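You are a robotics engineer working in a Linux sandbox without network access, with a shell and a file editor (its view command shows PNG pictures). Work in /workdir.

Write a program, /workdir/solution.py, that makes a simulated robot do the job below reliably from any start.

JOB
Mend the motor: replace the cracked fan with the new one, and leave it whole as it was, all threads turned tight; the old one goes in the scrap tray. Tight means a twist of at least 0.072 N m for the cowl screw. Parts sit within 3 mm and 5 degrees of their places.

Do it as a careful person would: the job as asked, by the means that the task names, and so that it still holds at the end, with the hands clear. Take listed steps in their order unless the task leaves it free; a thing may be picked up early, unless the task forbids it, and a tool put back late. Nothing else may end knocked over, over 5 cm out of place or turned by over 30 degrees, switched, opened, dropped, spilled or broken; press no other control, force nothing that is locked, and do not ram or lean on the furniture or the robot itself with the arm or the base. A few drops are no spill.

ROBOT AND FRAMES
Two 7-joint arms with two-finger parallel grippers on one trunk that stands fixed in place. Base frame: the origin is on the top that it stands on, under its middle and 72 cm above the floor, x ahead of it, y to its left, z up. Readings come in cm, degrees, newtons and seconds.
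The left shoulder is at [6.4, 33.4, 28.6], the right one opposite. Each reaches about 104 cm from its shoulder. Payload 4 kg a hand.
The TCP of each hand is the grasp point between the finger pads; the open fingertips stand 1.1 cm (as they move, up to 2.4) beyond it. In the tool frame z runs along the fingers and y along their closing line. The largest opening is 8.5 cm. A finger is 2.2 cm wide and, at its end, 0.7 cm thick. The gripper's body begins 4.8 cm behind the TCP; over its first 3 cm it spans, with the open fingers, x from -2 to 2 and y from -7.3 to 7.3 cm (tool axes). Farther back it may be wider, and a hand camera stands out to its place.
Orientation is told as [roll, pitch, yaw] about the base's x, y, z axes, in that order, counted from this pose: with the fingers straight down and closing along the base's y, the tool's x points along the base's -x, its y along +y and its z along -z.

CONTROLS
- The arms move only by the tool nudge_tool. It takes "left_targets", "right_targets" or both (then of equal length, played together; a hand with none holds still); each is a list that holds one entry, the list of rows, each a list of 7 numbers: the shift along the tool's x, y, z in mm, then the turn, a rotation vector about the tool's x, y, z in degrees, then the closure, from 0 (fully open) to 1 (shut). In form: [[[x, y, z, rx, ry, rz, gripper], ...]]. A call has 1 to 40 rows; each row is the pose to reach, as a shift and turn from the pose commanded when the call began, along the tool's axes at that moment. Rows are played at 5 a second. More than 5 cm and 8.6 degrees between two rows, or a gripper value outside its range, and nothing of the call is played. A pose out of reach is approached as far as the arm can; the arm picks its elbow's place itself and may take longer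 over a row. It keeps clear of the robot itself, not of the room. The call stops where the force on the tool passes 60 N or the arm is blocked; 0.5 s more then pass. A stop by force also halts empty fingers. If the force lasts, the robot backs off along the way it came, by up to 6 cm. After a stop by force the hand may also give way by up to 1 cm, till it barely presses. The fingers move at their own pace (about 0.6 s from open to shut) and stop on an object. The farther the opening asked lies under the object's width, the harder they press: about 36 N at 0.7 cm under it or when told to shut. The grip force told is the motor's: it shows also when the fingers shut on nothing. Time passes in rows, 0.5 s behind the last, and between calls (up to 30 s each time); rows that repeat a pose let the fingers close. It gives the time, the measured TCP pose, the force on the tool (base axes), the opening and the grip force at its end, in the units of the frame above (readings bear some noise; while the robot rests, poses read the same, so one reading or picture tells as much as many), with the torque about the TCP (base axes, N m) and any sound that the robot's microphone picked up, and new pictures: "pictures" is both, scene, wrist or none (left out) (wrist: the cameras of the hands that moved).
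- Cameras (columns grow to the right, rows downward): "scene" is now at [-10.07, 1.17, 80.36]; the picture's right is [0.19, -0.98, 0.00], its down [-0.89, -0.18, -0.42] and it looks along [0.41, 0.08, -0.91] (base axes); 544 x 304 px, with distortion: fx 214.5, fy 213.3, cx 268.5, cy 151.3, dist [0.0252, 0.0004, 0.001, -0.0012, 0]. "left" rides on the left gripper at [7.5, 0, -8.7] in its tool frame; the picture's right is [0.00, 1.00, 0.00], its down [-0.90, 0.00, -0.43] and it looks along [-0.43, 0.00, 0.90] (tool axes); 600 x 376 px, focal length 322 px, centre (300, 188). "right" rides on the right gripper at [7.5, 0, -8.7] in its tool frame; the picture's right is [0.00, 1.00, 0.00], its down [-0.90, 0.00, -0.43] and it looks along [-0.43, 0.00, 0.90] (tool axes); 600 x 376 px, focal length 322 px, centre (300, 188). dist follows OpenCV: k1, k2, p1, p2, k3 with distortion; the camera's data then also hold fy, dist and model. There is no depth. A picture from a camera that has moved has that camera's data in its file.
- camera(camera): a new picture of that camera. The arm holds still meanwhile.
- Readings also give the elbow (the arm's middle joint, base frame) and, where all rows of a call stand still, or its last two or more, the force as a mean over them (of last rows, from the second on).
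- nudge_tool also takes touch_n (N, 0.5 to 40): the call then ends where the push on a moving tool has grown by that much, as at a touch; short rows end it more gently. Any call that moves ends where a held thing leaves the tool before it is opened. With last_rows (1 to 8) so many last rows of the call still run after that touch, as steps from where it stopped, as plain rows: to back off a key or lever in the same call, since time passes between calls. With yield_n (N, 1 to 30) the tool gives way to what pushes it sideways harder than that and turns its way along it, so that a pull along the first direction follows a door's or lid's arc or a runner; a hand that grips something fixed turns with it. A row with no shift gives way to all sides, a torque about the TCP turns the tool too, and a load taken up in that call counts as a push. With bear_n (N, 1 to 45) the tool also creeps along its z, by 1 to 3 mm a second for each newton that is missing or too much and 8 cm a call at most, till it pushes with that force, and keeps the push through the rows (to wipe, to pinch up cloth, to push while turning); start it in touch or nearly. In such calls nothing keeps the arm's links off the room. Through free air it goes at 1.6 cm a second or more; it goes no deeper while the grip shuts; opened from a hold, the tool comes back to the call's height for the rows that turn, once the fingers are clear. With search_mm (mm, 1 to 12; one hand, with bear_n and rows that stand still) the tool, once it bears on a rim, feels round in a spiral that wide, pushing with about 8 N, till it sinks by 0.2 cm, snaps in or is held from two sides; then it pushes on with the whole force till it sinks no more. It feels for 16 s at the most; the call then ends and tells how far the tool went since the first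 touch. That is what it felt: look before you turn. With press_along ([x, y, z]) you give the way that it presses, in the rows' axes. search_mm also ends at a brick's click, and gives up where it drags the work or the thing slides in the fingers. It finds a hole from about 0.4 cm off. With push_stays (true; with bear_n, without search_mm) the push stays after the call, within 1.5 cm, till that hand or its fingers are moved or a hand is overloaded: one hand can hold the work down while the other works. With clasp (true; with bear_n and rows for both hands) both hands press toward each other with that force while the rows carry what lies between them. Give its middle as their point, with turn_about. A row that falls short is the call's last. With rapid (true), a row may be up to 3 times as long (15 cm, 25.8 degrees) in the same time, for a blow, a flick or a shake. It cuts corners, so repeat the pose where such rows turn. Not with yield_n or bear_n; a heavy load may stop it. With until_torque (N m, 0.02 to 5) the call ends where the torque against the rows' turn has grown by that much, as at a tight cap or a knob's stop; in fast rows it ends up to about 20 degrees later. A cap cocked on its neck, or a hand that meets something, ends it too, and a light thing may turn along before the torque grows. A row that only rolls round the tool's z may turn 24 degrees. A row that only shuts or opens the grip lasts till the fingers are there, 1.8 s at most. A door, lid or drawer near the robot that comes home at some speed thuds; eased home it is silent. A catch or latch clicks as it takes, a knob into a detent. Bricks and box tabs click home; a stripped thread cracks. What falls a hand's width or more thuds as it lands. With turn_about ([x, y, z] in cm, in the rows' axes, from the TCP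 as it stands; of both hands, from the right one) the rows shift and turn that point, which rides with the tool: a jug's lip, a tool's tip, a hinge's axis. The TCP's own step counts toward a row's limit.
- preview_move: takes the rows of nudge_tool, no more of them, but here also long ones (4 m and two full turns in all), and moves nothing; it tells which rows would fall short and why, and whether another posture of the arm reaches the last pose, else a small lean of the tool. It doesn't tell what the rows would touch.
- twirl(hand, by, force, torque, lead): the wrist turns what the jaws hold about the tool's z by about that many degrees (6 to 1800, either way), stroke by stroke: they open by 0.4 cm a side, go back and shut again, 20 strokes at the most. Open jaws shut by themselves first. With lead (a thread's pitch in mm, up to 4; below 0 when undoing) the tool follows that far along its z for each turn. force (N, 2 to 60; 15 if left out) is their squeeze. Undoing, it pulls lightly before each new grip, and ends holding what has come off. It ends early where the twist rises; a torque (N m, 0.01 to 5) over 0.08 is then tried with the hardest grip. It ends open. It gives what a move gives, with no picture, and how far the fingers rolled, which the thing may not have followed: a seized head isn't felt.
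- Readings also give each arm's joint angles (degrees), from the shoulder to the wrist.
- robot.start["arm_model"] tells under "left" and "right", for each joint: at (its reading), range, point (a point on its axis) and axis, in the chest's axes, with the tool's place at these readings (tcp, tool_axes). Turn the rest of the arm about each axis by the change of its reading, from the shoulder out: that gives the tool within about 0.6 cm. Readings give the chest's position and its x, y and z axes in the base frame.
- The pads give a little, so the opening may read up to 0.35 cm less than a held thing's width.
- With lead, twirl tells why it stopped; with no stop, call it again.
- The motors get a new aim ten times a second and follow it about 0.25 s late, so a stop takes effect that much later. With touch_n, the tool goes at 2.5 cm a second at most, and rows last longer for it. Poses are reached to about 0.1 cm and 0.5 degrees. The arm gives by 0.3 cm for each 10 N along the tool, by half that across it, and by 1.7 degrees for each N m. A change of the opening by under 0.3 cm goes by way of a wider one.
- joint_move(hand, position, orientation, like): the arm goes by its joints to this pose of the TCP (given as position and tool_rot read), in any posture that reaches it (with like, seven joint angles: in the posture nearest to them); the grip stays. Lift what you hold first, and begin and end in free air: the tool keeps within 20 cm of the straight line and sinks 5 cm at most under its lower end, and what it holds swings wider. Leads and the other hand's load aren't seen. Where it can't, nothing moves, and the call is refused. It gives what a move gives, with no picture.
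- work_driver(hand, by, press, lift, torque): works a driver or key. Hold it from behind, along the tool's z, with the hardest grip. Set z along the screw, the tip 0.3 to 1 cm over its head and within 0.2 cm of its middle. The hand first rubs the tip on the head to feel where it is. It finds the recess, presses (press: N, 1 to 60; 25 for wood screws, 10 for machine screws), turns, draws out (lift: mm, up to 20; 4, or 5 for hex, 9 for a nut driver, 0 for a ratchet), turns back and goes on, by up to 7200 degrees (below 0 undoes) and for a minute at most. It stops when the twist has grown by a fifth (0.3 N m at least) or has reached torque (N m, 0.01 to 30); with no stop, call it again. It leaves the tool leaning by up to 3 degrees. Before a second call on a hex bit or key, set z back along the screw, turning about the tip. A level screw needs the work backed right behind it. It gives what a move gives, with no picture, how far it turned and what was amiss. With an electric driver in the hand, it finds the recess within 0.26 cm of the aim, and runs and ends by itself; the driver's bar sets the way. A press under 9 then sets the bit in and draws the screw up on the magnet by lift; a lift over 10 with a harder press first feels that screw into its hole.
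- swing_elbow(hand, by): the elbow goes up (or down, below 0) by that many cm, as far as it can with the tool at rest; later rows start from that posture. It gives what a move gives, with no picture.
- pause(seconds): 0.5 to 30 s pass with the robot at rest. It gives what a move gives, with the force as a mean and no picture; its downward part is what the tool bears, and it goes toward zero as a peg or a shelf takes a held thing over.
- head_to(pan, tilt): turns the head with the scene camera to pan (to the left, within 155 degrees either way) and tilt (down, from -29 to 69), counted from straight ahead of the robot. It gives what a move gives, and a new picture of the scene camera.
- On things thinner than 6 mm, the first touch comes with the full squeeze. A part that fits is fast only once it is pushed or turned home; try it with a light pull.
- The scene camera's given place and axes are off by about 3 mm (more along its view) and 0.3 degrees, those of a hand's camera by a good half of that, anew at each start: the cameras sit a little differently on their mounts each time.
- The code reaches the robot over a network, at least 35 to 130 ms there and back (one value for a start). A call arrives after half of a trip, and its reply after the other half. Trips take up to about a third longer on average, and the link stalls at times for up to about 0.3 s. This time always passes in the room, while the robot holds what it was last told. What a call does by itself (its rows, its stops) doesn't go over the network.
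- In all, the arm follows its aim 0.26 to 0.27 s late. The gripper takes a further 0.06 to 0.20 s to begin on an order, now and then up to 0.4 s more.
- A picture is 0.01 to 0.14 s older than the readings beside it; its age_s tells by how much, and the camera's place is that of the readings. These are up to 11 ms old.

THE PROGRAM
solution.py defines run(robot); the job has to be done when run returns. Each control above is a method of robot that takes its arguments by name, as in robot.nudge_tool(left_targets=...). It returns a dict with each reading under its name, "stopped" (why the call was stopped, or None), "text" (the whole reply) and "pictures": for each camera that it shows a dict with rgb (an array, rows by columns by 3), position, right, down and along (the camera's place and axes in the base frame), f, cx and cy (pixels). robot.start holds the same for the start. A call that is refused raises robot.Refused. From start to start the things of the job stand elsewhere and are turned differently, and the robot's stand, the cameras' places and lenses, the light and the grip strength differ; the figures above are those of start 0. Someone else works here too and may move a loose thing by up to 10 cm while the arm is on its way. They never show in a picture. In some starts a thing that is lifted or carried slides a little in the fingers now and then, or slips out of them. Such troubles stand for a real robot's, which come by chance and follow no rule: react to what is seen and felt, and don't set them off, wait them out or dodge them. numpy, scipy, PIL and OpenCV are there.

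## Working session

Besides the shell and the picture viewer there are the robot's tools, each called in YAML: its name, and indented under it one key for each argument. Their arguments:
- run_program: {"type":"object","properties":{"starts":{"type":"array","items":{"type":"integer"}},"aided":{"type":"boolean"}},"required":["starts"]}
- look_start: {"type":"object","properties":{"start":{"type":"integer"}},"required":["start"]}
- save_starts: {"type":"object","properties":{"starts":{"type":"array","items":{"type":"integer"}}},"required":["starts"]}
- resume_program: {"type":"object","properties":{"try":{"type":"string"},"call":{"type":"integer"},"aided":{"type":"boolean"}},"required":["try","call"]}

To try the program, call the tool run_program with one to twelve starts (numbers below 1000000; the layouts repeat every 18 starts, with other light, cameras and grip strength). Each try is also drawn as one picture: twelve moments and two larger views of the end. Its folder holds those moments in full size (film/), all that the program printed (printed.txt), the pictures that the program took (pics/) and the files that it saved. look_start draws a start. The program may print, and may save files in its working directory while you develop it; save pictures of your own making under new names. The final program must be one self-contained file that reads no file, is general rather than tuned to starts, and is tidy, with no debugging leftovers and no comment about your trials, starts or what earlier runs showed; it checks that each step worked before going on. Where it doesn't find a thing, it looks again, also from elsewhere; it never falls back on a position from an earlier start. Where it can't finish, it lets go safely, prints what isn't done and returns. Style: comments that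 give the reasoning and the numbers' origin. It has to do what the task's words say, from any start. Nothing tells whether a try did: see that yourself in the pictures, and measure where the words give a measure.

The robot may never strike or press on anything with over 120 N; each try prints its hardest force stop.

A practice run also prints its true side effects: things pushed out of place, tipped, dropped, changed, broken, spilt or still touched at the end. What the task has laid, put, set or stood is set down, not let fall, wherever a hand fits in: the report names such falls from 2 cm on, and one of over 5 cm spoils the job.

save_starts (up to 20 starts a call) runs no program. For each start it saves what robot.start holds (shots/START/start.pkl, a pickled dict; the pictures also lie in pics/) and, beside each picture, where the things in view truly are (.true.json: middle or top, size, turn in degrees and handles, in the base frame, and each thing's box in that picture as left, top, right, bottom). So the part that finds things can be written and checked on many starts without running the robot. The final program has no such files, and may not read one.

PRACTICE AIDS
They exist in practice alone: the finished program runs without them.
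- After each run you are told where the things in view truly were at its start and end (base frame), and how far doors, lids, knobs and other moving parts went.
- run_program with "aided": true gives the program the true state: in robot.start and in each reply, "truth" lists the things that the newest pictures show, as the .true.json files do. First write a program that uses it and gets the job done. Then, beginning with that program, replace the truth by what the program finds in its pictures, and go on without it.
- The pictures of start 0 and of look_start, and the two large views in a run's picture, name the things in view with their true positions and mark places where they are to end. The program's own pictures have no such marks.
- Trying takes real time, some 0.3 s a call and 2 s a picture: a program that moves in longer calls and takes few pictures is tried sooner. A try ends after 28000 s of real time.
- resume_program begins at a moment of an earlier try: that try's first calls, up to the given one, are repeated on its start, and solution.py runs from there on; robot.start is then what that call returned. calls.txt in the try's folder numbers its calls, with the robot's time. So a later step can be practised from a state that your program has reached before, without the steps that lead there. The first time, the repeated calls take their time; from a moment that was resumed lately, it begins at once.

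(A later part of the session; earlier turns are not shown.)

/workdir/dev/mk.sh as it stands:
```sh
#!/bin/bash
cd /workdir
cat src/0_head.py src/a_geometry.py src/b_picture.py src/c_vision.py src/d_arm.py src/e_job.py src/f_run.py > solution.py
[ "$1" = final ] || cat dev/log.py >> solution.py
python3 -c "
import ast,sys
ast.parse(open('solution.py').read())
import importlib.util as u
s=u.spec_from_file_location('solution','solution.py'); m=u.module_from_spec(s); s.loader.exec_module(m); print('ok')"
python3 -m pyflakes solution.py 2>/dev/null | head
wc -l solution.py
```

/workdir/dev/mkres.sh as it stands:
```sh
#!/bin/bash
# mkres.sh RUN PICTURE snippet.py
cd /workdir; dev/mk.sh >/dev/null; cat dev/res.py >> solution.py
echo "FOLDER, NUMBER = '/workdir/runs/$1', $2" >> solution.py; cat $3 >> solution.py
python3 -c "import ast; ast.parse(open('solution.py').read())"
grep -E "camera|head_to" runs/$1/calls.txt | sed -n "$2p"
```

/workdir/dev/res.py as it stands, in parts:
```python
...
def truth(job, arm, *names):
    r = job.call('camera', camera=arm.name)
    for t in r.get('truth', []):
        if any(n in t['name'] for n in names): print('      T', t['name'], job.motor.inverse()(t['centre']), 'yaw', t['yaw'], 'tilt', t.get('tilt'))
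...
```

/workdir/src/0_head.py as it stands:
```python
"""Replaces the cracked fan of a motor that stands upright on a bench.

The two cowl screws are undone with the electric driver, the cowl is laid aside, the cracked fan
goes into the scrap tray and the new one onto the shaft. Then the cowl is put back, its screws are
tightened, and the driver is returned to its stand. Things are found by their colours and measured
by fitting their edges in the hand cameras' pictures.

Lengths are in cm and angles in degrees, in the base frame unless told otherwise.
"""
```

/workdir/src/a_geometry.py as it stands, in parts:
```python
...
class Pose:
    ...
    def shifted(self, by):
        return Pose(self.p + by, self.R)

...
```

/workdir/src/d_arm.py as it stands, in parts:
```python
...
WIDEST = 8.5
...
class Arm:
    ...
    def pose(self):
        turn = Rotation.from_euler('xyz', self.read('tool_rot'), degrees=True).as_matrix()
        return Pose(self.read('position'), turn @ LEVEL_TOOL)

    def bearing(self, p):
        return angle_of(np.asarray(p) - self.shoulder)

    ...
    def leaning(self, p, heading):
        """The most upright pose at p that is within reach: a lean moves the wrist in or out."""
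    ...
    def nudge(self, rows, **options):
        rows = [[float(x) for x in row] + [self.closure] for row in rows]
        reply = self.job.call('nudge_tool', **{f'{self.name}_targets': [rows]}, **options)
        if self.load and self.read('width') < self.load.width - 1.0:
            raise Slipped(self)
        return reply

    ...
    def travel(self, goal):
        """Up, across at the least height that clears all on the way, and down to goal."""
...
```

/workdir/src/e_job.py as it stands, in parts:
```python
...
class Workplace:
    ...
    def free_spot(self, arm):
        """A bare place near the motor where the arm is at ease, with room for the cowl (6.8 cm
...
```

View /workdir/v/a.png

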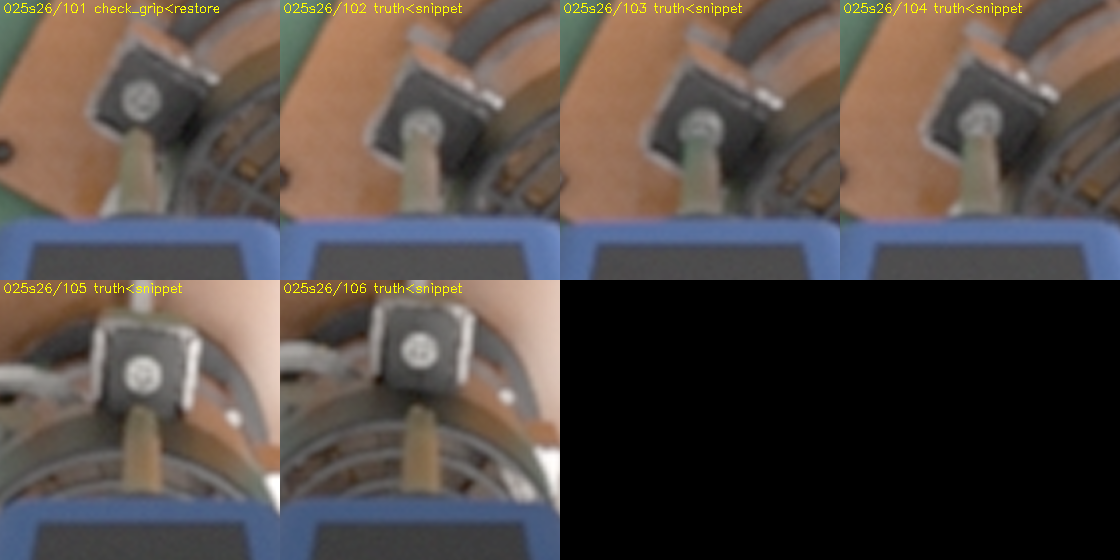

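```bash
cd /workdir; grep -n "remove_cowl" runs/024_start26/log.txt | cut -c1-100; cat > dev/s2.py <<'EOF'
def drop(arm):
    kind = arm.load; arm.load = None; arm.closure = 1 - (kind.width + 0.6) / WIDEST; arm.nudge([np.zeros(6)] * 4)
def views(job, arm, p):
    for h in (0, 90):
        arm.travel(arm.leaning(np.r_[p[:2], p[2] + 12], arm.bearing(p) + h)); truth(job, arm, 'cowl')
def snippet(job, arm):
    spot = job.free_spot(arm)
    arm.travel(arm.pose.shifted((spot - arm.pose.p) * [1, 1, 0])); print('drop from', arm.pose(arm.grip.p)); drop(arm)
    views(job, arm, spot)
EOF
dev/mkres.sh 024_start26 19 dev/s2.py
```

```text
43:== remove_cowl
45: 17 159s l look_down<remove_cowl [29.  10.  25.9] q [ 22   7 -25 109   3  64  -3]
46: 18 161s l approach<take<remove_cowl [44.4 19.2 23.4] q [  7  19 -17  98   6  64  19]
49: 19 172s l check_grip<take<remove_cowl [44.6 19.  23.3] q [  7  19 -17  98   6  63  20]
52: 20 179s l check_grip<bring<set_down<put_aside<remove_cowl [29.  10.2 11.3] q [ 28  21 -21 125  1
82 171.9 s camera
```

resume_program:
  try: "024_start26"
  call: 82
  aided: true

```text
start 26: the program ran to its end; ended at 184 s after 7 calls; force stops 0; side effects: none; picture: runs/026_start26/film.png
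truly, at the start (base frame, cm): new fan middle [34.0, -2.7, 1.1], turned -106.0 degrees; fan cowl middle [44.5, 19.1, 14.7], turned 45.0 degrees; cowl screw middle [40.4, 15.0, 12.5], turned 45.0 degrees; cowl screw middle [48.6, 23.2, 12.5], turned 45.0 degrees; cracked fan middle [44.5, 19.1, 14.0], turned 45.0 degrees; scrap tray top [21.0, 23.5, 0.4], turned -60.0 degrees; electric cross screwdriver middle [58.6, 43.2, 15.9], turned 45.0 degrees; way bar (green end pushed in: it drives in; red: o middle [58.3, 43.5, 10.8], slid to -0.5 (shut -0.5, open 0.5); scrap tray middle [21.0, 23.5, 2.0], turned 30.0 degrees; leaflet middle [22.0, 57.2, 13.3], turned 46.0 degrees; electric cross screwdriver shaft middle [58.7, 43.2, 5.5], turned to -0.0 degrees (shut 0.0, open 360.0)
truly, at the end (base frame, cm): new fan middle [34.0, -2.7, 1.1], turned -106.0 degrees; fan cowl middle [29.2, 10.0, 2.3], turned 39.0 degrees; cowl screw middle [24.5, 6.1, 0.6], turned 69.0 degrees; cowl screw middle [30.3, 20.5, 0.4], turned 74.0 degrees; cracked fan middle [44.5, 19.1, 14.0], turned 45.0 degrees; scrap tray top [21.0, 23.5, 0.4], turned -60.0 degrees; scrap tray middle [21.0, 23.5, 2.0], turned 30.0 degrees; electric cross screwdriver middle [58.5, 42.9, 15.9], turned 45.0 degrees
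truly, parts that move: way bar (green end pushed in: it drives in; red: o slides from -5 (shut) to 5 (open) mm: -5 at the start, -5 to -5 on the way, -5 at the end; electric cross screwdriver shaft turns from 0 (shut) to 360 (open) degrees: -0 at the start, -0 to 8521.3 on the way, 8521.3 at the end
      T cowl screw [-9.11 11.05  0.4 ] yaw 74.0 tilt 76
```

```bash
cd /workdir; for f in runs/02[124]_start*/log.txt; do echo -n "$(echo $f | cut -d/ -f2 | sed s/_start/s/) "; sed -n '/== fit_new/,/== tighten/p' $f | grep -E "stop:|^==" | sed -E 's/.*== refit.*/ | cowl/; s/^==.*//; s/.*(force on the tool|sank).*\[ *[-0-9.]+ +[-0-9.]+ +([0-9.]+) *\] \[.*/\1 \2/; s/force on the tool//' | tr '\n' ' '; echo -n " | drv "; grep -A3 "stow_driver" $f | grep "stop:" | sed -E 's/.*(force on the tool|sank).*\[ *[-0-9.]+ +[-0-9.]+ +([0-9.]+) *\] \[.*/\2/' | tr '\n' ' '; echo; done
```

```text
021s0   16.55  | cowl  18.5   | drv 19.39 19.42 
021s1   16.65  | cowl  18.52   | drv 19.46 19.45 
021s4   16.68  | cowl  18.56   | drv 19.39 19.39 
022s10   16.67  | cowl  18.46   | drv 19.35 19.37 
022s11   16.64  | cowl  18.39   | drv 19.4 19.51 
022s12   16.66  | cowl  18.45   | drv 19.42 19.35 
022s13   16.53  | cowl  18.43   | drv 19.49 19.39 
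022s14   18.49 sank 16.55  16.55  16.7  | cowl  18.53   | drv 19.41 24.75 
022s2  | drv 24.76 
022s3   16.61  | cowl  18.43   | drv 19.5 19.48 
022s5   16.58  | cowl  18.51   | drv 19.47 19.41 
022s6   16.52  | cowl  18.49   | drv 24.86 19.41 
022s7   16.57  | cowl  18.39   | drv 19.54 19.37 
022s8   16.6  | cowl  18.54   | drv 19.53 19.53 
022s9   17.24  | cowl  18.39   | drv 19.41 19.37 
024s15   16.51  | cowl  18.61   | drv 19.44 19.36 
024s16   16.62  | cowl  18.67 sank 18.48  18.46   | drv 19.45 23.08 
024s17   16.71 sank 16.58  16.58  | cowl  18.54   | drv 19.41 19.36 
024s19   16.68  | cowl  18.44   | drv 19.34 19.41 
024s20   18.48 sank 16.63  16.63  | cowl  18.49   | drv 24.84 19.45 
024s21   16.58  | cowl  18.49   | drv 19.41 19.45 
024s22   18.62 sank 16.51  16.51  | cowl  18.47   | drv 19.5 19.33 
024s25   16.5  | cowl  18.35   | drv 23.07 19.45 
024s26   16.7  | cowl  18.47   | drv 19.47 19.35 
024s28   16.59  | cowl  18.46   | drv 19.44 19.42 
024s29   16.58  | cowl  18.48   | drv 19.35 19.36 
024s30   16.57  | cowl  18.45   | drv 19.46 19.35 
```

```bash
cd /workdir; ls; wc -l src/*; cat dev/mk.sh; cat dev/mkres.sh; cat dev/res.py
```

```text
dev
pics
runs
shots
solution.py
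src
start0
v
    9 src/0_head.py
   95 src/a_geometry.py
  137 src/b_picture.py
  288 src/c_vision.py
  211 src/d_arm.py
  558 src/e_job.py
   19 src/f_run.py
 1317 total
#!/bin/bash
cd /workdir
cat src/0_head.py src/a_geometry.py src/b_picture.py src/c_vision.py src/d_arm.py src/e_job.py src/f_run.py > solution.py
[ "$1" = final ] || cat dev/log.py >> solution.py
python3 -c "
import ast,sys
ast.parse(open('solution.py').read())
import importlib.util as u
s=u.spec_from_file_location('solution','solution.py'); m=u.module_from_spec(s); s.loader.exec_module(m); print('ok')"
python3 -m pyflakes solution.py 2>/dev/null | head
wc -l solution.py
#!/bin/bash
# mkres.sh RUN PICTURE snippet.py
cd /workdir; dev/mk.sh >/dev/null; cat dev/res.py >> solution.py
echo "FOLDER, NUMBER = '/workdir/runs/$1', $2" >> solution.py; cat $3 >> solution.py
python3 -c "import ast; ast.parse(open('solution.py').read())"
grep -E "camera|head_to" runs/$1/calls.txt | sed -n "$2p"


def restore(robot, folder, n):
    job = Job(robot); job.n = 100
    kinds = {k.name: k for k in (MOTOR, COWL, NEW_FAN, OLD_FAN, DRIVER, TRAY)}
    arms = {a.name: a for a in job.arms}
    class A:
        def __init__(s, d): s.d = d; s.mount = d['mount']
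        def read(s, k): return s.d['read'][s.d['cam'] + '_' + k]
    for i in range(1, n + 1):
        d = pickle.load(open('%s/p%03d.pkl' % (folder, i), 'rb'))
        if not d['load']: job.bench.add(Picture(d['data'], None if d['cam'] == 'scene' else A(d)))
        if d['cam'] != 'scene' and np.any(d['mount']): arms[d['cam']].mount = d['mount']; arms[d['cam']].calibrated = True
    for name, (p, R) in d['where'].items():
        if name in kinds: job.note(kinds[name], Pose(p, R))
    for side in (1, -1): job.bench.things[f'box {side}'] = (job.motor([0, 7 * side, 0]), 5.0, 13.0)
    arm = arms[d['cam']]
    job.stand = standing(job.where[DRIVER].p * [1, 1, 0] + UP * 0.8, job.where[DRIVER].heading)
    job.bench.things['stand'] = (job.stand.p, 6.2, STAND_TOP)
    for a in job.arms: a.closure = 1 - a.read('width') / WIDEST if a.read('width') < 8.4 else 0.0
    if d['load']:
        arm.load, arm.grip, arm.closure = kinds[d['load']], Pose(*d['grip']), 1.0
        job.bench.things.pop(d['load'], None)
        job.check_grip(arm)
    return job, arm
def truth(job, arm, *names):
    r = job.call('camera', camera=arm.name)
    for t in r.get('truth', []):
        if any(n in t['name'] for n in names): print('      T', t['name'], job.motor.inverse()(t['centre']), 'yaw', t['yaw'], 'tilt', t.get('tilt'))
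def _run(robot):
    job, arm = restore(robot, FOLDER, NUMBER)
    snippet(job, arm)
```

```bash
cd /workdir; cat src/0_head.py src/a_geometry.py src/b_picture.py
```

```text
"""Replaces the cracked fan of a motor that stands upright on a bench.

The two cowl screws are undone with the electric driver, the cowl is laid aside, the cracked fan
goes into the scrap tray and the new one onto the shaft. Then the cowl is put back, its screws are
tightened, and the driver is returned to its stand. Things are found by their colours and measured
by fitting their edges in the hand cameras' pictures.

Lengths are in cm and angles in degrees, in the base frame unless told otherwise.
"""
import cv2
import numpy as np
from scipy.optimize import least_squares
from scipy.spatial.transform import Rotation

# ------------------------------------------------------------------------------------ geometry

UP = np.array([0.0, 0.0, 1.0])


class Trouble(Exception):
    """A step that can't be made to work."""


class Stuck(Trouble):
    """A part that should be loose doesn't come off."""


class Slipped(Exception):
    """What an arm carried has left its fingers."""

    def __init__(self, arm):
        super().__init__(f'the {arm.load.name} slipped out of the fingers')
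        self.arm = arm


def wrap(angle, period=360.0):
    return (angle + period / 2) % period - period / 2


def direction(angle):
    return np.array([np.cos(np.radians(angle)), np.sin(np.radians(angle)), 0.0])


def angle_of(vector):
    return np.degrees(np.arctan2(vector[..., 1], vector[..., 0]))


def apart(a, b):
    """Distance as seen from above."""
    return np.linalg.norm(np.asarray(a)[..., :2] - np.asarray(b)[..., :2], axis=-1)


def rotation(vector):
    return Rotation.from_rotvec(vector, degrees=True).as_matrix()


def rotation_vector(matrix):
    return Rotation.from_matrix(matrix).as_rotvec(degrees=True)


class Pose:
    """A frame: its origin p, and its axes as the columns of R."""

    def __init__(self, p=(0, 0, 0), R=np.eye(3)):
        self.p, self.R = np.array(p, float), np.array(R, float)

    def __call__(self, points):
        return np.asarray(points, float) @ self.R.T + self.p

    def __matmul__(self, other):
        return Pose(self(other.p), self.R @ other.R)

    def inverse(self):
        return Pose(-self.R.T @ self.p, self.R.T)

    def shifted(self, by):
        return Pose(self.p + by, self.R)

    def changed(self, by):
        """Shifted by by[:3] along its own axes and turned by by[3:] about them."""
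        return self @ Pose(by[:3], rotation(by[3:]))

    @property
    def lean(self):
        """Rotation vector that tips the vertical onto the z axis, be that up or down."""
        axis = np.cross(UP, self.R[:, 2] * np.sign(self.R[2, 2]))
        size = np.linalg.norm(axis)
        return axis * np.degrees(np.arcsin(min(size, 1))) / max(size, 1e-9)

    @property
    def heading(self):
        """Where the x axis points once the lean is taken out. A hand's camera is on that side."""
        return angle_of(rotation(-self.lean) @ self.R[:, 0])


def standing(p, heading):
    """Frame of a thing that stands upright."""
    return Pose(p, rotation(UP * heading))


def hanging(p, heading, lean=(0, 0, 0)):
    """Frame of a hand with its fingers down."""
    return Pose(p, rotation(lean) @ rotation(UP * heading) @ np.diag([1.0, -1.0, -1.0]))


# ------------------------------------------------------------------------------------ pictures

# Colours are told apart in the plane of log(R/G) and log(B/G), where light and shade drop out
# and a camera's cast is a shift by 0.1 at most: hue range in degrees, least distance from grey.
HUES = {'green': (185, 232, 0.2), 'blue': (100, 152, 0.35), 'red': (-18, 14, 0.5),
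        'orange': (-66, -18, 0.27)}


class Picture:
    """A picture with its camera's place. For a hand camera, that is put right by the error of
    its mount, as far as the arm knows it by now."""

    def __init__(self, data, arm=None):
        self.arm = arm
        # The fingertips are about 13 cm from the lens, so each cm of opening frees 12 px a side.
        self.gap = 12.0 * arm.read('width') if arm else np.inf
        self.rgb = cv2.GaussianBlur(data['rgb'].astype(np.float32), (0, 0), 0.6)
        self.given = Pose(data['position'], np.array([data['right'], data['down'], data['along']]).T)
        self.focal = np.array([data['f'], data.get('fy', data['f'])])
        self.centre = np.array([data['cx'], data['cy']])
        self.dist = np.array(data.get('dist', np.zeros(5)), float)
        red, green, blue = np.moveaxis(self.rgb + 4, 2, 0)
        a, b = np.log(red / green), np.log(blue / green)
        hue, strength = np.degrees(np.arctan2(b, a)), np.hypot(a, b)
        self.masks = {name: ((hue - low) % 360 < high - low) & (strength > least)
                      for name, (low, high, least) in HUES.items()}
        # Black and white are judged against the bench, which takes the exposure out.
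        bench = self.masks['green']
        self.level = np.median(green[bench] if bench.sum() > 2000 else green)
        self.masks['white'] = (strength < 0.25) & (red > 0.8 * self.level)
        self.masks['dark'] = np.maximum(red, green) < 0.75 * self.level

    @property
    def camera(self):
        return self.given.changed(self.arm.mount) if self.arm else self.given

    def project(self, points, camera=None):
        """Pixels of points; those behind or far beside the camera come out far off the picture."""
        local = (camera or self.camera).inverse()(points)
        x, y = np.moveaxis(local[..., :2] / np.maximum(local[..., 2:], 1e-3), -1, 0)
        r2 = np.minimum(x * x + y * y, 3.0)
        k1, k2, p1, p2, k3 = self.dist
        scale = 1 + r2 * (k1 + r2 * (k2 + r2 * k3))
        bent = np.stack([x * scale + 2 * p1 * x * y + p2 * (r2 + 2 * x * x),
                         y * scale + 2 * p2 * x * y + p1 * (r2 + 2 * y * y)], -1)
        return np.where(r2[..., None] < 3.0, bent * self.focal + self.centre, -1e4)

    def sees(self, pixels, margin=2):
        """Whether pixels lie in the picture and are not behind the hand's own fingers, which
        fill its lower part except for the gap between them."""
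        rows, columns = self.rgb.shape[:2]
        x, y = pixels[..., 0], pixels[..., 1]
        inside = (x >= margin) & (x < columns - margin) & (y >= margin) & (y < rows - margin)
        return inside & ((y < 0.56 * rows) | (np.abs(x - self.centre[0]) < self.gap))

    def colours(self, pixels):
        """Colours between the pixels' centres, as shares of the bench's brightness."""
        grid = pixels.reshape(-1, pixels.shape[-2], 2).astype(np.float32)
        found = cv2.remap(self.rgb, grid, None, cv2.INTER_LINEAR, borderMode=cv2.BORDER_REPLICATE)
        return found.reshape(pixels.shape[:-1] + (3,)) / self.level

    def shows(self, colour, pixels):
        mask = self.masks[colour]
        x = np.clip(np.rint(pixels[..., 0]).astype(int), 0, mask.shape[1] - 1)
        y = np.clip(np.rint(pixels[..., 1]).astype(int), 0, mask.shape[0] - 1)
        return mask[y, x]


TRAY_HEIGHT = 4.0


class Bench:
    """Map of the bench in 1 cm cells: where it is bare, and how high things stand on it."""

    UNKNOWN_HEIGHT = 27.0       # as high as the tallest thing here, the standing leaflet

    def __init__(self):
        x, y = np.meshgrid(np.arange(-60.0, 111), np.arange(-105.0, 106), indexing='ij')
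        self.cells = np.stack([x, y, 0 * x], -1)
        self.bare = np.zeros(x.shape, bool)
        self.red = np.zeros(x.shape, bool)      # only the tray is red
        self.steepness = np.zeros(x.shape)
        self.things = {}        # name: (place, radius, height) of what has been recognised

    def add(self, picture):
        """The steepest view of a cell decides, as it is the least hidden and can't look in under
        anything. Older views count for a little less, as things may be moved."""
        pixels = picture.project(self.cells)
        rays = self.cells - picture.camera.p
        steepness = -rays[..., 2] / np.linalg.norm(rays, axis=-1)
        # The scene camera has the arms in its way, so it only fills in.
        steepness *= 1.0 if picture.arm else 0.6
        bare = picture.shows('green', pixels)
        self.steepness *= 0.995
        better = picture.sees(pixels) & (steepness > self.steepness) & (bare | bool(picture.arm))
        self.bare[better], self.steepness[better] = bare[better], steepness[better]
        self.red[better] = picture.shows('red', pixels)[better]

    def heights(self):
        """What is not bare counts as tall, unless it is a known thing or lies off the bench."""
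        taken = (~self.bare & ~self.red).astype(np.uint8)
        _, labels, stats, _ = cv2.connectedComponentsWithStats(self.bare.astype(np.uint8))
        outline = np.zeros_like(taken)
        if len(stats) > 1:
            largest = (labels == 1 + stats[1:, cv2.CC_STAT_AREA].argmax()).astype(np.uint8)
            cv2.fillConvexPoly(outline, cv2.convexHull(cv2.findNonZero(largest)), 1)
        taken &= cv2.erode(outline, np.ones((7, 7)))
        for place, radius, height in self.things.values():
            taken[apart(self.cells, place) < radius + 0.3 * height] = 0     # with what it hides
        heights = self.UNKNOWN_HEIGHT * cv2.morphologyEx(taken, cv2.MORPH_OPEN, np.ones((5, 5)))
        heights[self.red] = np.maximum(heights[self.red], TRAY_HEIGHT)
        for place, radius, height in self.things.values():
            near = apart(self.cells, place) < radius
            heights[near] = np.maximum(heights[near], height)
        return heights

    def back(self, front):
        """The way across the bench toward its back, given a place near its front edge."""
        bare = self.cells[self.bare & (apart(self.cells, front) < 45)]
        middle, (length, width), angle = cv2.minAreaRect(bare[:, :2].astype(np.float32))
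        across = direction(angle + 90 * (length > width))
        return across * np.sign((np.r_[middle, 0] - front) @ across)

    def index(self, points):
        cell = np.rint(np.asarray(points)[..., :2] - self.cells[0, 0, :2]).astype(int)
        return tuple(np.moveaxis(np.clip(cell, 0, np.array(self.bare.shape) - 1), -1, 0))

    def room(self, taken):
        """Each cell's distance from the nearest taken one."""
        return cv2.distanceTransform((~taken).astype(np.uint8), cv2.DIST_L2, cv2.DIST_MASK_PRECISE)

    def top_near(self, points, radius):
        beside = np.zeros_like(self.bare)
        beside[self.index(points)] = True
        return self.heights()[self.room(beside) <= radius].max()
```

```bash
cd /workdir; cat src/c_vision.py
```

```text
# ------------------------------------------------------------------------------ fitting shapes

def stroke(start, end, count):
    """Points on a straight line, short of its ends, and the way along it."""
    start, end = np.array(start, float), np.array(end, float)
    shares = (np.arange(count)[:, None] + 1) / (count + 1)
    return start + shares * (end - start), np.tile((end - start) / np.linalg.norm(end - start), (count, 1))


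def join(lines):
    return tuple(map(np.concatenate, zip(*lines)))


def ring(radius, z, count):
    angles = (np.arange(count) + 0.5) * 360 / count
    return (np.array([radius * direction(a) + z * UP for a in angles]),
            np.array([direction(a + 90) for a in angles]))


def spokes(inner, outer, z, number, count):
    return join(stroke(inner * direction(a) + z * UP, outer * direction(a) + z * UP, count)
                for a in np.arange(number) * 360 / number)


def oblong(x, y, z, count):
    corners = np.array([[x, -y, z], [x, y, z], [-x, y, z], [-x, -y, z]])
    return join(stroke(corners[i - 1], corners[i], count) for i in range(4))


def edge(line, colour, frame=Pose()):
    """The border of a face that lies to the left of the line and has more of that colour than
    what lies beyond. The face looks along the z axis of frame."""
    points, along = line
    count = len(points)
    return (frame(points), along @ frame.R.T, np.tile(frame.R[:, 2], (count, 1)),
            np.tile(np.array(colour, float), (count, 1)), np.zeros(count))


def bar(line, width, colour=(0, 0, 0)):
    """A thin bar. Without a colour, it only has to differ alike from both its sides."""
    return edge(line, colour)[:4] + (np.full(len(line[0]), width),)


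class Shape:
    """The edges and bars that a thing shows, as points in its own frame."""

    CLEAR = 0.08    # contrast that counts as seen: several times the grain of the worst camera

    def __init__(self, *marks):
        self.points, self.along, self.facing, self.colour, self.width = join(marks)

    def drawn(self, picture, pose):
        """Where the marks would be: pixels, the way across them, how far to both sides their
        contrast is taken, and whether the camera can see them."""
        points = pose(self.points)
        pixels = picture.project(points)
        along = picture.project(pose(self.points + 0.02 * self.along)) - pixels
        along /= np.linalg.norm(along, axis=1, keepdims=True) + 1e-9
        rays = picture.camera.p - points
        distance = np.linalg.norm(rays, axis=1)
        facing = np.sum(rays * (self.facing @ pose.R.T), 1) > 0.08 * distance
        sides = 1.0 + 0.5 * self.width * picture.focal[0] / distance
        return pixels, along[:, ::-1] * [1, -1], sides, facing & picture.sees(pixels, 4)

    def contrast(self, picture, pixels, across, sides):
        middle = picture.colours(pixels)
        left, right = (picture.colours(pixels + way * across * sides[:, None]) for way in (1, -1))
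        ridge = np.sqrt(np.maximum(np.sum((middle - left) * (middle - right), -1), 0))
        ridge *= np.sum((2 * middle - left - right) * self.colour, -1) >= 0
        return np.where(self.width > 0, ridge, np.sum((left - right) * self.colour, -1))

    def slide(self, picture, poses, reach):
        """Slides the drawing of each pose over the picture, by up to reach pixels. Returns the
        pose and the shift that fit best. A mark that should show but doesn't counts against."""
        steps = np.arange(-reach, reach + 0.1)
        shifts = np.stack(np.meshgrid(steps, steps), -1).reshape(-1, 1, 2)
        best = (-np.inf,)
        for pose in poses:
            pixels, across, sides, shown = self.drawn(picture, pose)
            contrast = np.maximum(self.contrast(picture, pixels + shifts, across, sides), 0)
            scores = (np.tanh(contrast / (2 * self.CLEAR)) - 0.3) @ shown
            if scores.max() > best[0]:
                best = (scores.max(), pose, shifts[scores.argmax(), 0])
        return best[1:]

    def match(self, picture, pose, reach, shift=0):
        """Looks across each mark for its place, to a fraction of a pixel. Returns these places,
        the way across, and a weight from 1 (just where expected) to 0 (not found)."""
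        pixels, across, sides, shown = self.drawn(picture, pose)
        steps = np.arange(-reach, reach + 0.1, 0.25)[:, None]
        contrast = self.contrast(picture, pixels + shift + steps[..., None] * across, across, sides)
        peak = (contrast * (1 - 0.5 * (steps / reach) ** 2)).argmax(0)
        height = contrast[peak, np.arange(len(peak))]
        crest = np.maximum(contrast - 0.7 * height, 0) * (np.abs(steps - steps[peak, 0]) < 1.3)
        offset = np.sum(crest * steps, 0) / (crest.sum(0) + 1e-9)
        found = shown & (height > self.CLEAR) & (height > 1.05 * np.maximum(contrast[0], contrast[-1]))
        return pixels + shift + across * offset[:, None], across, found / (1 + (3 * offset / reach) ** 2)

    def fit(self, pictures, placed, spread, shift=0):
        """Least squares for the unknowns of placed, which gives the thing's pose for each picture.
        spread is how far each may be from 0. Returns them, and the share of marks that agree."""
        unknown = np.zeros(len(spread))
        for reach in (4.0, 3.0, 2.0, 2.0, 2.0):
            matches = [self.match(picture, pose, reach, shift)
                       for picture, pose in zip(pictures, placed(unknown * spread))]
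            shift = 0

            def misses(guess):
                return np.concatenate([0.5 * guess] + [
                    np.sum((picture.project(pose(self.points)) - places) * across, 1) * np.sqrt(weights)
                    for picture, pose, (places, across, weights)
                    in zip(pictures, placed(guess * spread), matches)])
            unknown = least_squares(misses, unknown, method='lm').x
        shown = sum(self.drawn(picture, pose)[3].sum() for picture, pose in zip(pictures, placed(unknown * spread)))
        return unknown * spread, sum(np.sum(weights > 0.4) for _, _, weights in matches) / max(shown, 20)

    def place(self, picture, poses, reach, spread, pivot=Pose()):
        """The best of poses, refined. It may shift along and turn about the axes of pivot, a frame
        that rides with it, as far as spread says."""
        pose, shift = self.slide(picture, poses, reach)

        def placed(change):
            return [(pose @ pivot).changed(change) @ pivot.inverse()]
        change, share = self.fit([picture], placed, np.array(spread, float), shift)
        return placed(change)[0], share


def spots(picture, looks, near, within):
    """Likely places of a thing, the best first, with a score up to 1. Each entry of looks is a
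    colour that has to show (or with 'not' must not), at some height, between two radii around the
    thing's axis. The shares multiply, so that no single colour makes a find."""
    step = 0.5
    offsets = np.arange(-within - 15, within + 15, step)
    cells = np.stack(np.meshgrid(near[0] + offsets, near[1] + offsets, [0.0]), -1)[:, :, 0]
    scores = (apart(cells, near) < within).astype(np.float32)
    for colour, z, inner, outer in looks:
        pixels = picture.project(cells + z * UP)
        shows = picture.shows(colour.split()[-1], pixels) ^ colour.startswith('not')
        shows = np.where(picture.sees(pixels), shows, 0.15 if inner == 0 else 0.5).astype(np.float32)
        radii = step * np.hypot(*np.indices((2 * int(outer / step) + 1,) * 2) - int(outer / step))
        kernel = ((radii >= inner) & (radii <= outer)).astype(np.float32)
        scores *= cv2.filter2D(shows, -1, kernel / kernel.sum())
    found = []
    while len(found) < 3 and scores.max() > 0.02:
        found.append((scores.max(), cells[np.unravel_index(scores.argmax(), scores.shape)]))
        scores[apart(cells, found[-1][1]) < 8] = 0
    return found


# ----------------------------------------------------------------------------------- the things
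# Sizes are measured from hand camera pictures of the parts, to about 0.02 cm for the marks.

SCREW_OUT, SCREW_TOP = 5.8, 13.2    # tight screw heads: from the axis along the ears, and height
LUG_END = 6.9                       # the lugs under the ears end this far from the axis
STAND_TOP, TRAY_FLOOR = 7.0, 0.4
RED, GREY = np.array([1.0, 0, 0]), np.full(3, 1 / 3)


def grille(z, colour=(0, 0, 0)):
    return bar(join([ring(2.87, z, 36), ring(3.66, z, 44), spokes(2.2, 4.2, z, 6, 6)]), 0.2, colour)


def wall(z, way):
    """The cowl's outline: its foot on the side that faces the camera, its top on the other."""
    points, along, _, colour, width = edge(ring(4.59, z, 50), (0, -1, 0))
    return points, along, way * points * [1, 1, 0] / 4.59, colour, width


def around(line, colour, number, frame=Pose()):
    return [edge(line, colour, standing((0, 0, 0), a) @ frame) for a in np.arange(number) * 360 / number]


def prong(root, end, half_width, z, count):
    corners = [[root, -half_width, z], [end, -half_width, z], [end, half_width, z], [root, half_width, z]]
    return join(stroke(a, b, count) for a, b in zip(corners, corners[1:]))


def fan_shape(against_bench):
    """Disc, hub, bore and ten blades. The bore is shorter along x, as the shaft is along the ears."""
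    return Shape(edge(ring(3.6, 0.22, 50), against_bench), edge(ring(1.19, 2.2, 16), GREY),
                 edge(oblong(0.32, 0.435, 2.2, 5), -GREY), bar(spokes(2.1, 3.5, 1.0, 10, 4), 0.12, GREY))


class Kind:
    """A kind of thing. Its frame has its origin in the middle of its foot, with z up. All kinds
    look the same after half a turn."""

    def __init__(self, name, looks, shape, least, radius, height, foot=0.0, round_=True,
                 give=(1, 1, 0, 0, 0, 10), seat=None, width=None, opening=None, grip_height=0.0):
        self.name, self.looks, self.shape = name, looks, shape
        self.least = least      # share of its marks that must agree; wrong fits stay below it
        self.radius, self.height, self.round = radius, height, round_
        self.foot, self.seat = foot, seat   # the height of its origin off the motor, and on it
        self.give = give        # how far a fit off the motor may shift (cm) and turn it (degrees)
        self.width, self.opening, self.grip_height = width, opening, grip_height

    def fitted(self, picture, poses, leeway, give):
        """Its pose if it is within leeway cm of one of poses, however it is turned, or None."""
        distance = np.linalg.norm(poses[0]([0, 0, self.height]) - picture.camera.p)
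        # A round thing's middle shows at any turn. The turn comes next, and is chosen once more
        # when all else fits, as only a few marks tell one blade or spoke from the next.
        for step, reach in ((180 if self.round else 6, np.ceil(leeway * picture.focal[0] / distance)),
                            (4, 2), (12 if self.round else 90, 0)):
            turned = [pose.changed([0, 0, 0, 0, 0, a]) for pose in poses for a in range(0, 180, step)]
            pose, share = self.shape.place(picture, turned, reach, give, Pose(UP * self.grip_height))
            poses = [pose]
        return pose if share >= self.least else None

    def find(self, picture, near, within):
        """Its pose if it stands upright within so many cm of near, or None."""
        for _, place in spots(picture, self.looks, near, within):
            # The colours tell its middle to about a seventh of its size.
            pose = self.fitted(picture, [standing(place + self.foot * UP, 0)], 0.6 + 0.2 * self.radius, self.give)
            if pose:
                return pose
        return None

    def on_motor(self, picture, motor):
        """Its pose if it is on the motor, be it home or lying askew on top, or None."""
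        seat, give = motor.shifted(UP * self.seat), (0.5, 0.5, 0.5, 4, 4, 10)
        askew = [seat.changed([0, 0, z, x, y, 0]) for z in (0.7, 1.5, 2.3) for x in (-10, 0, 10) for y in (-10, 0, 10)]
        return self.fitted(picture, [seat], 0.5, give) or self.fitted(picture, askew, 1.5, give)

    def held(self, picture, hand, grip):
        """Its frame in the hand's frame, or None. The pads fix it along y, but between them it can
        slide and swing, so a poor fit is tried again from all such places."""
        pads = Pose([0, 0, 1.5])
        slid = [[x, 0, z, 0, swing, 0] for x in np.arange(-0.6, 0.7, 0.3) for z in np.arange(-0.3, 1.6, 0.3)
                for swing in np.arange(-18, 19, 3)]
        best, most = None, self.least
        for changes, reach in (([np.zeros(6)], 8), (slid, 3)):
            poses = [(hand @ pads).changed(change) @ pads.inverse() @ grip for change in changes]
            pose, share = self.shape.place(picture, poses, reach, (0.3, 0.2, 0.3, 1, 3, 3), grip.inverse() @ pads)
            if share >= most:
                best, most = hand.inverse() @ pose, share
            if most >= self.least + 0.15:
                break
        return best


# The motor is known by its plate and by its cowl's grille high above that. x runs along the ears.
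MOTOR = Kind('motor', [('orange', 1.2, 0, 8), ('green', 0, 10, 14), ('dark', 15.8, 0, 4.2)],
             Shape(edge(oblong(8.475, 7.475, 1.2, 30), RED), grille(15.8, (0, 0, 1))),
             least=0.55, radius=7.0, height=17.0, round_=False)
# Cowl and fans are held by the knob or hub, with the fingertips 0.2 cm short of grille or blades.
COWL = Kind('cowl', [('dark', 2.5, 0, 4.5), ('not green', 4.6, 0, 1.2), ('not dark', 2.5, 6.5, 8),
                     ('green', 0, 7.5, 9)],
            Shape(grille(3.35), wall(0.2, 1), wall(3.16, -1),
                  *around(prong(4.9, 6.72, 0.96, 0.3, 4), (0, -1, 0), 2)),
            least=0.45, radius=6.8, height=4.6, seat=12.4, width=2.8, opening=4.6, grip_height=6.0)
FAN = dict(radius=3.7, height=2.2, seat=12.9, width=2.4, opening=4.2, grip_height=3.7)
NEW_FAN = Kind('new fan', [('white', 0.6, 0, 3.4), ('not white', 0, 4.2, 5.5), ('green', 0, 4.2, 5.5)],
               fan_shape(RED), least=0.6, **FAN)
OLD_FAN = Kind('cracked fan', [('orange', 0.6, 0, 3.4), ('not orange', 0, 4.2, 5.5)],
               fan_shape((1, -1, 0)), least=0.4, **FAN)
# The driver's origin is its bit's tip. Black pads face along x, a white cross is on top, and the
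# way bar runs along y. In its stand it may lean by 2 degrees.
PAD = Pose((2.124, 0, 15.71), rotation([0, 90, 0]))
DRIVER = Kind('driver', [('blue', 12.5, 0, 2), ('blue', 17, 0, 2), ('blue', 22, 0, 2), ('not blue', 17, 3.5, 6),
                         ('green', 0, 10, 14)],
              Shape(*around(oblong(3.225, 1.29, 0, 14), (0, 0, -1), 2, PAD),
                    *around(prong(0.11, 0.5, 0.11, 21.9, 2), RED, 4)),
              least=0.7, radius=3.2, height=21.9, foot=0.8, round_=False, give=(1, 1, 0.1, 1.5, 1.5, 10),
              width=4.2, opening=6.6, grip_height=18.6)
TRAY = Kind('scrap tray', [('red', 3, 0, 8), ('not red', 3, 9.5, 12)],
            Shape(edge(oblong(8, 7, TRAY_HEIGHT, 16), (1, -1, 0))),
            least=0.75, radius=7.0, height=TRAY_HEIGHT, round_=False)
FAN_IN_TRAY = [('orange', 1.0, 0, 3.4), ('red', TRAY_FLOOR, 4.2, 5.0)]
STAND_HOLE = Shape(edge(ring(0.47, STAND_TOP, 24), -GREY))


def way_bar(picture, driver):
    """Whether the driver is set to drive in, and on which side (1 or -1 along its y) the bar
    sticks out; None if that doesn't show. It drives in with the green end pushed in, and then the
    red end sticks out. Glare may pale the end, so it is told by how it differs from all beside it."""
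    def tints(places):
        pixels = picture.project(driver([[[0, side * y, z] for y, z in places] for side in (1, -1)]))
        colours = np.log(picture.colours(pixels) + 0.04)
        return colours - colours.mean(-1, keepdims=True)
    ends = tints([(2.9, z) for z in np.linspace(9.2, 10.8, 9)])
    beside = tints([(2.9, 8.0), (3.8, 9.0), (3.8, 10.0), (3.8, 11.0), (3.2, 12.0)])
    odd = np.linalg.norm(ends[:, :, None] - beside[:, None], axis=-1).min(2).mean(1)
    if odd.max() < 0.05 + 2 * odd.min():
        return None
    red, green, _ = ends[odd.argmax()].mean(0)
    return red > green, 1 - 2 * odd.argmax()
```

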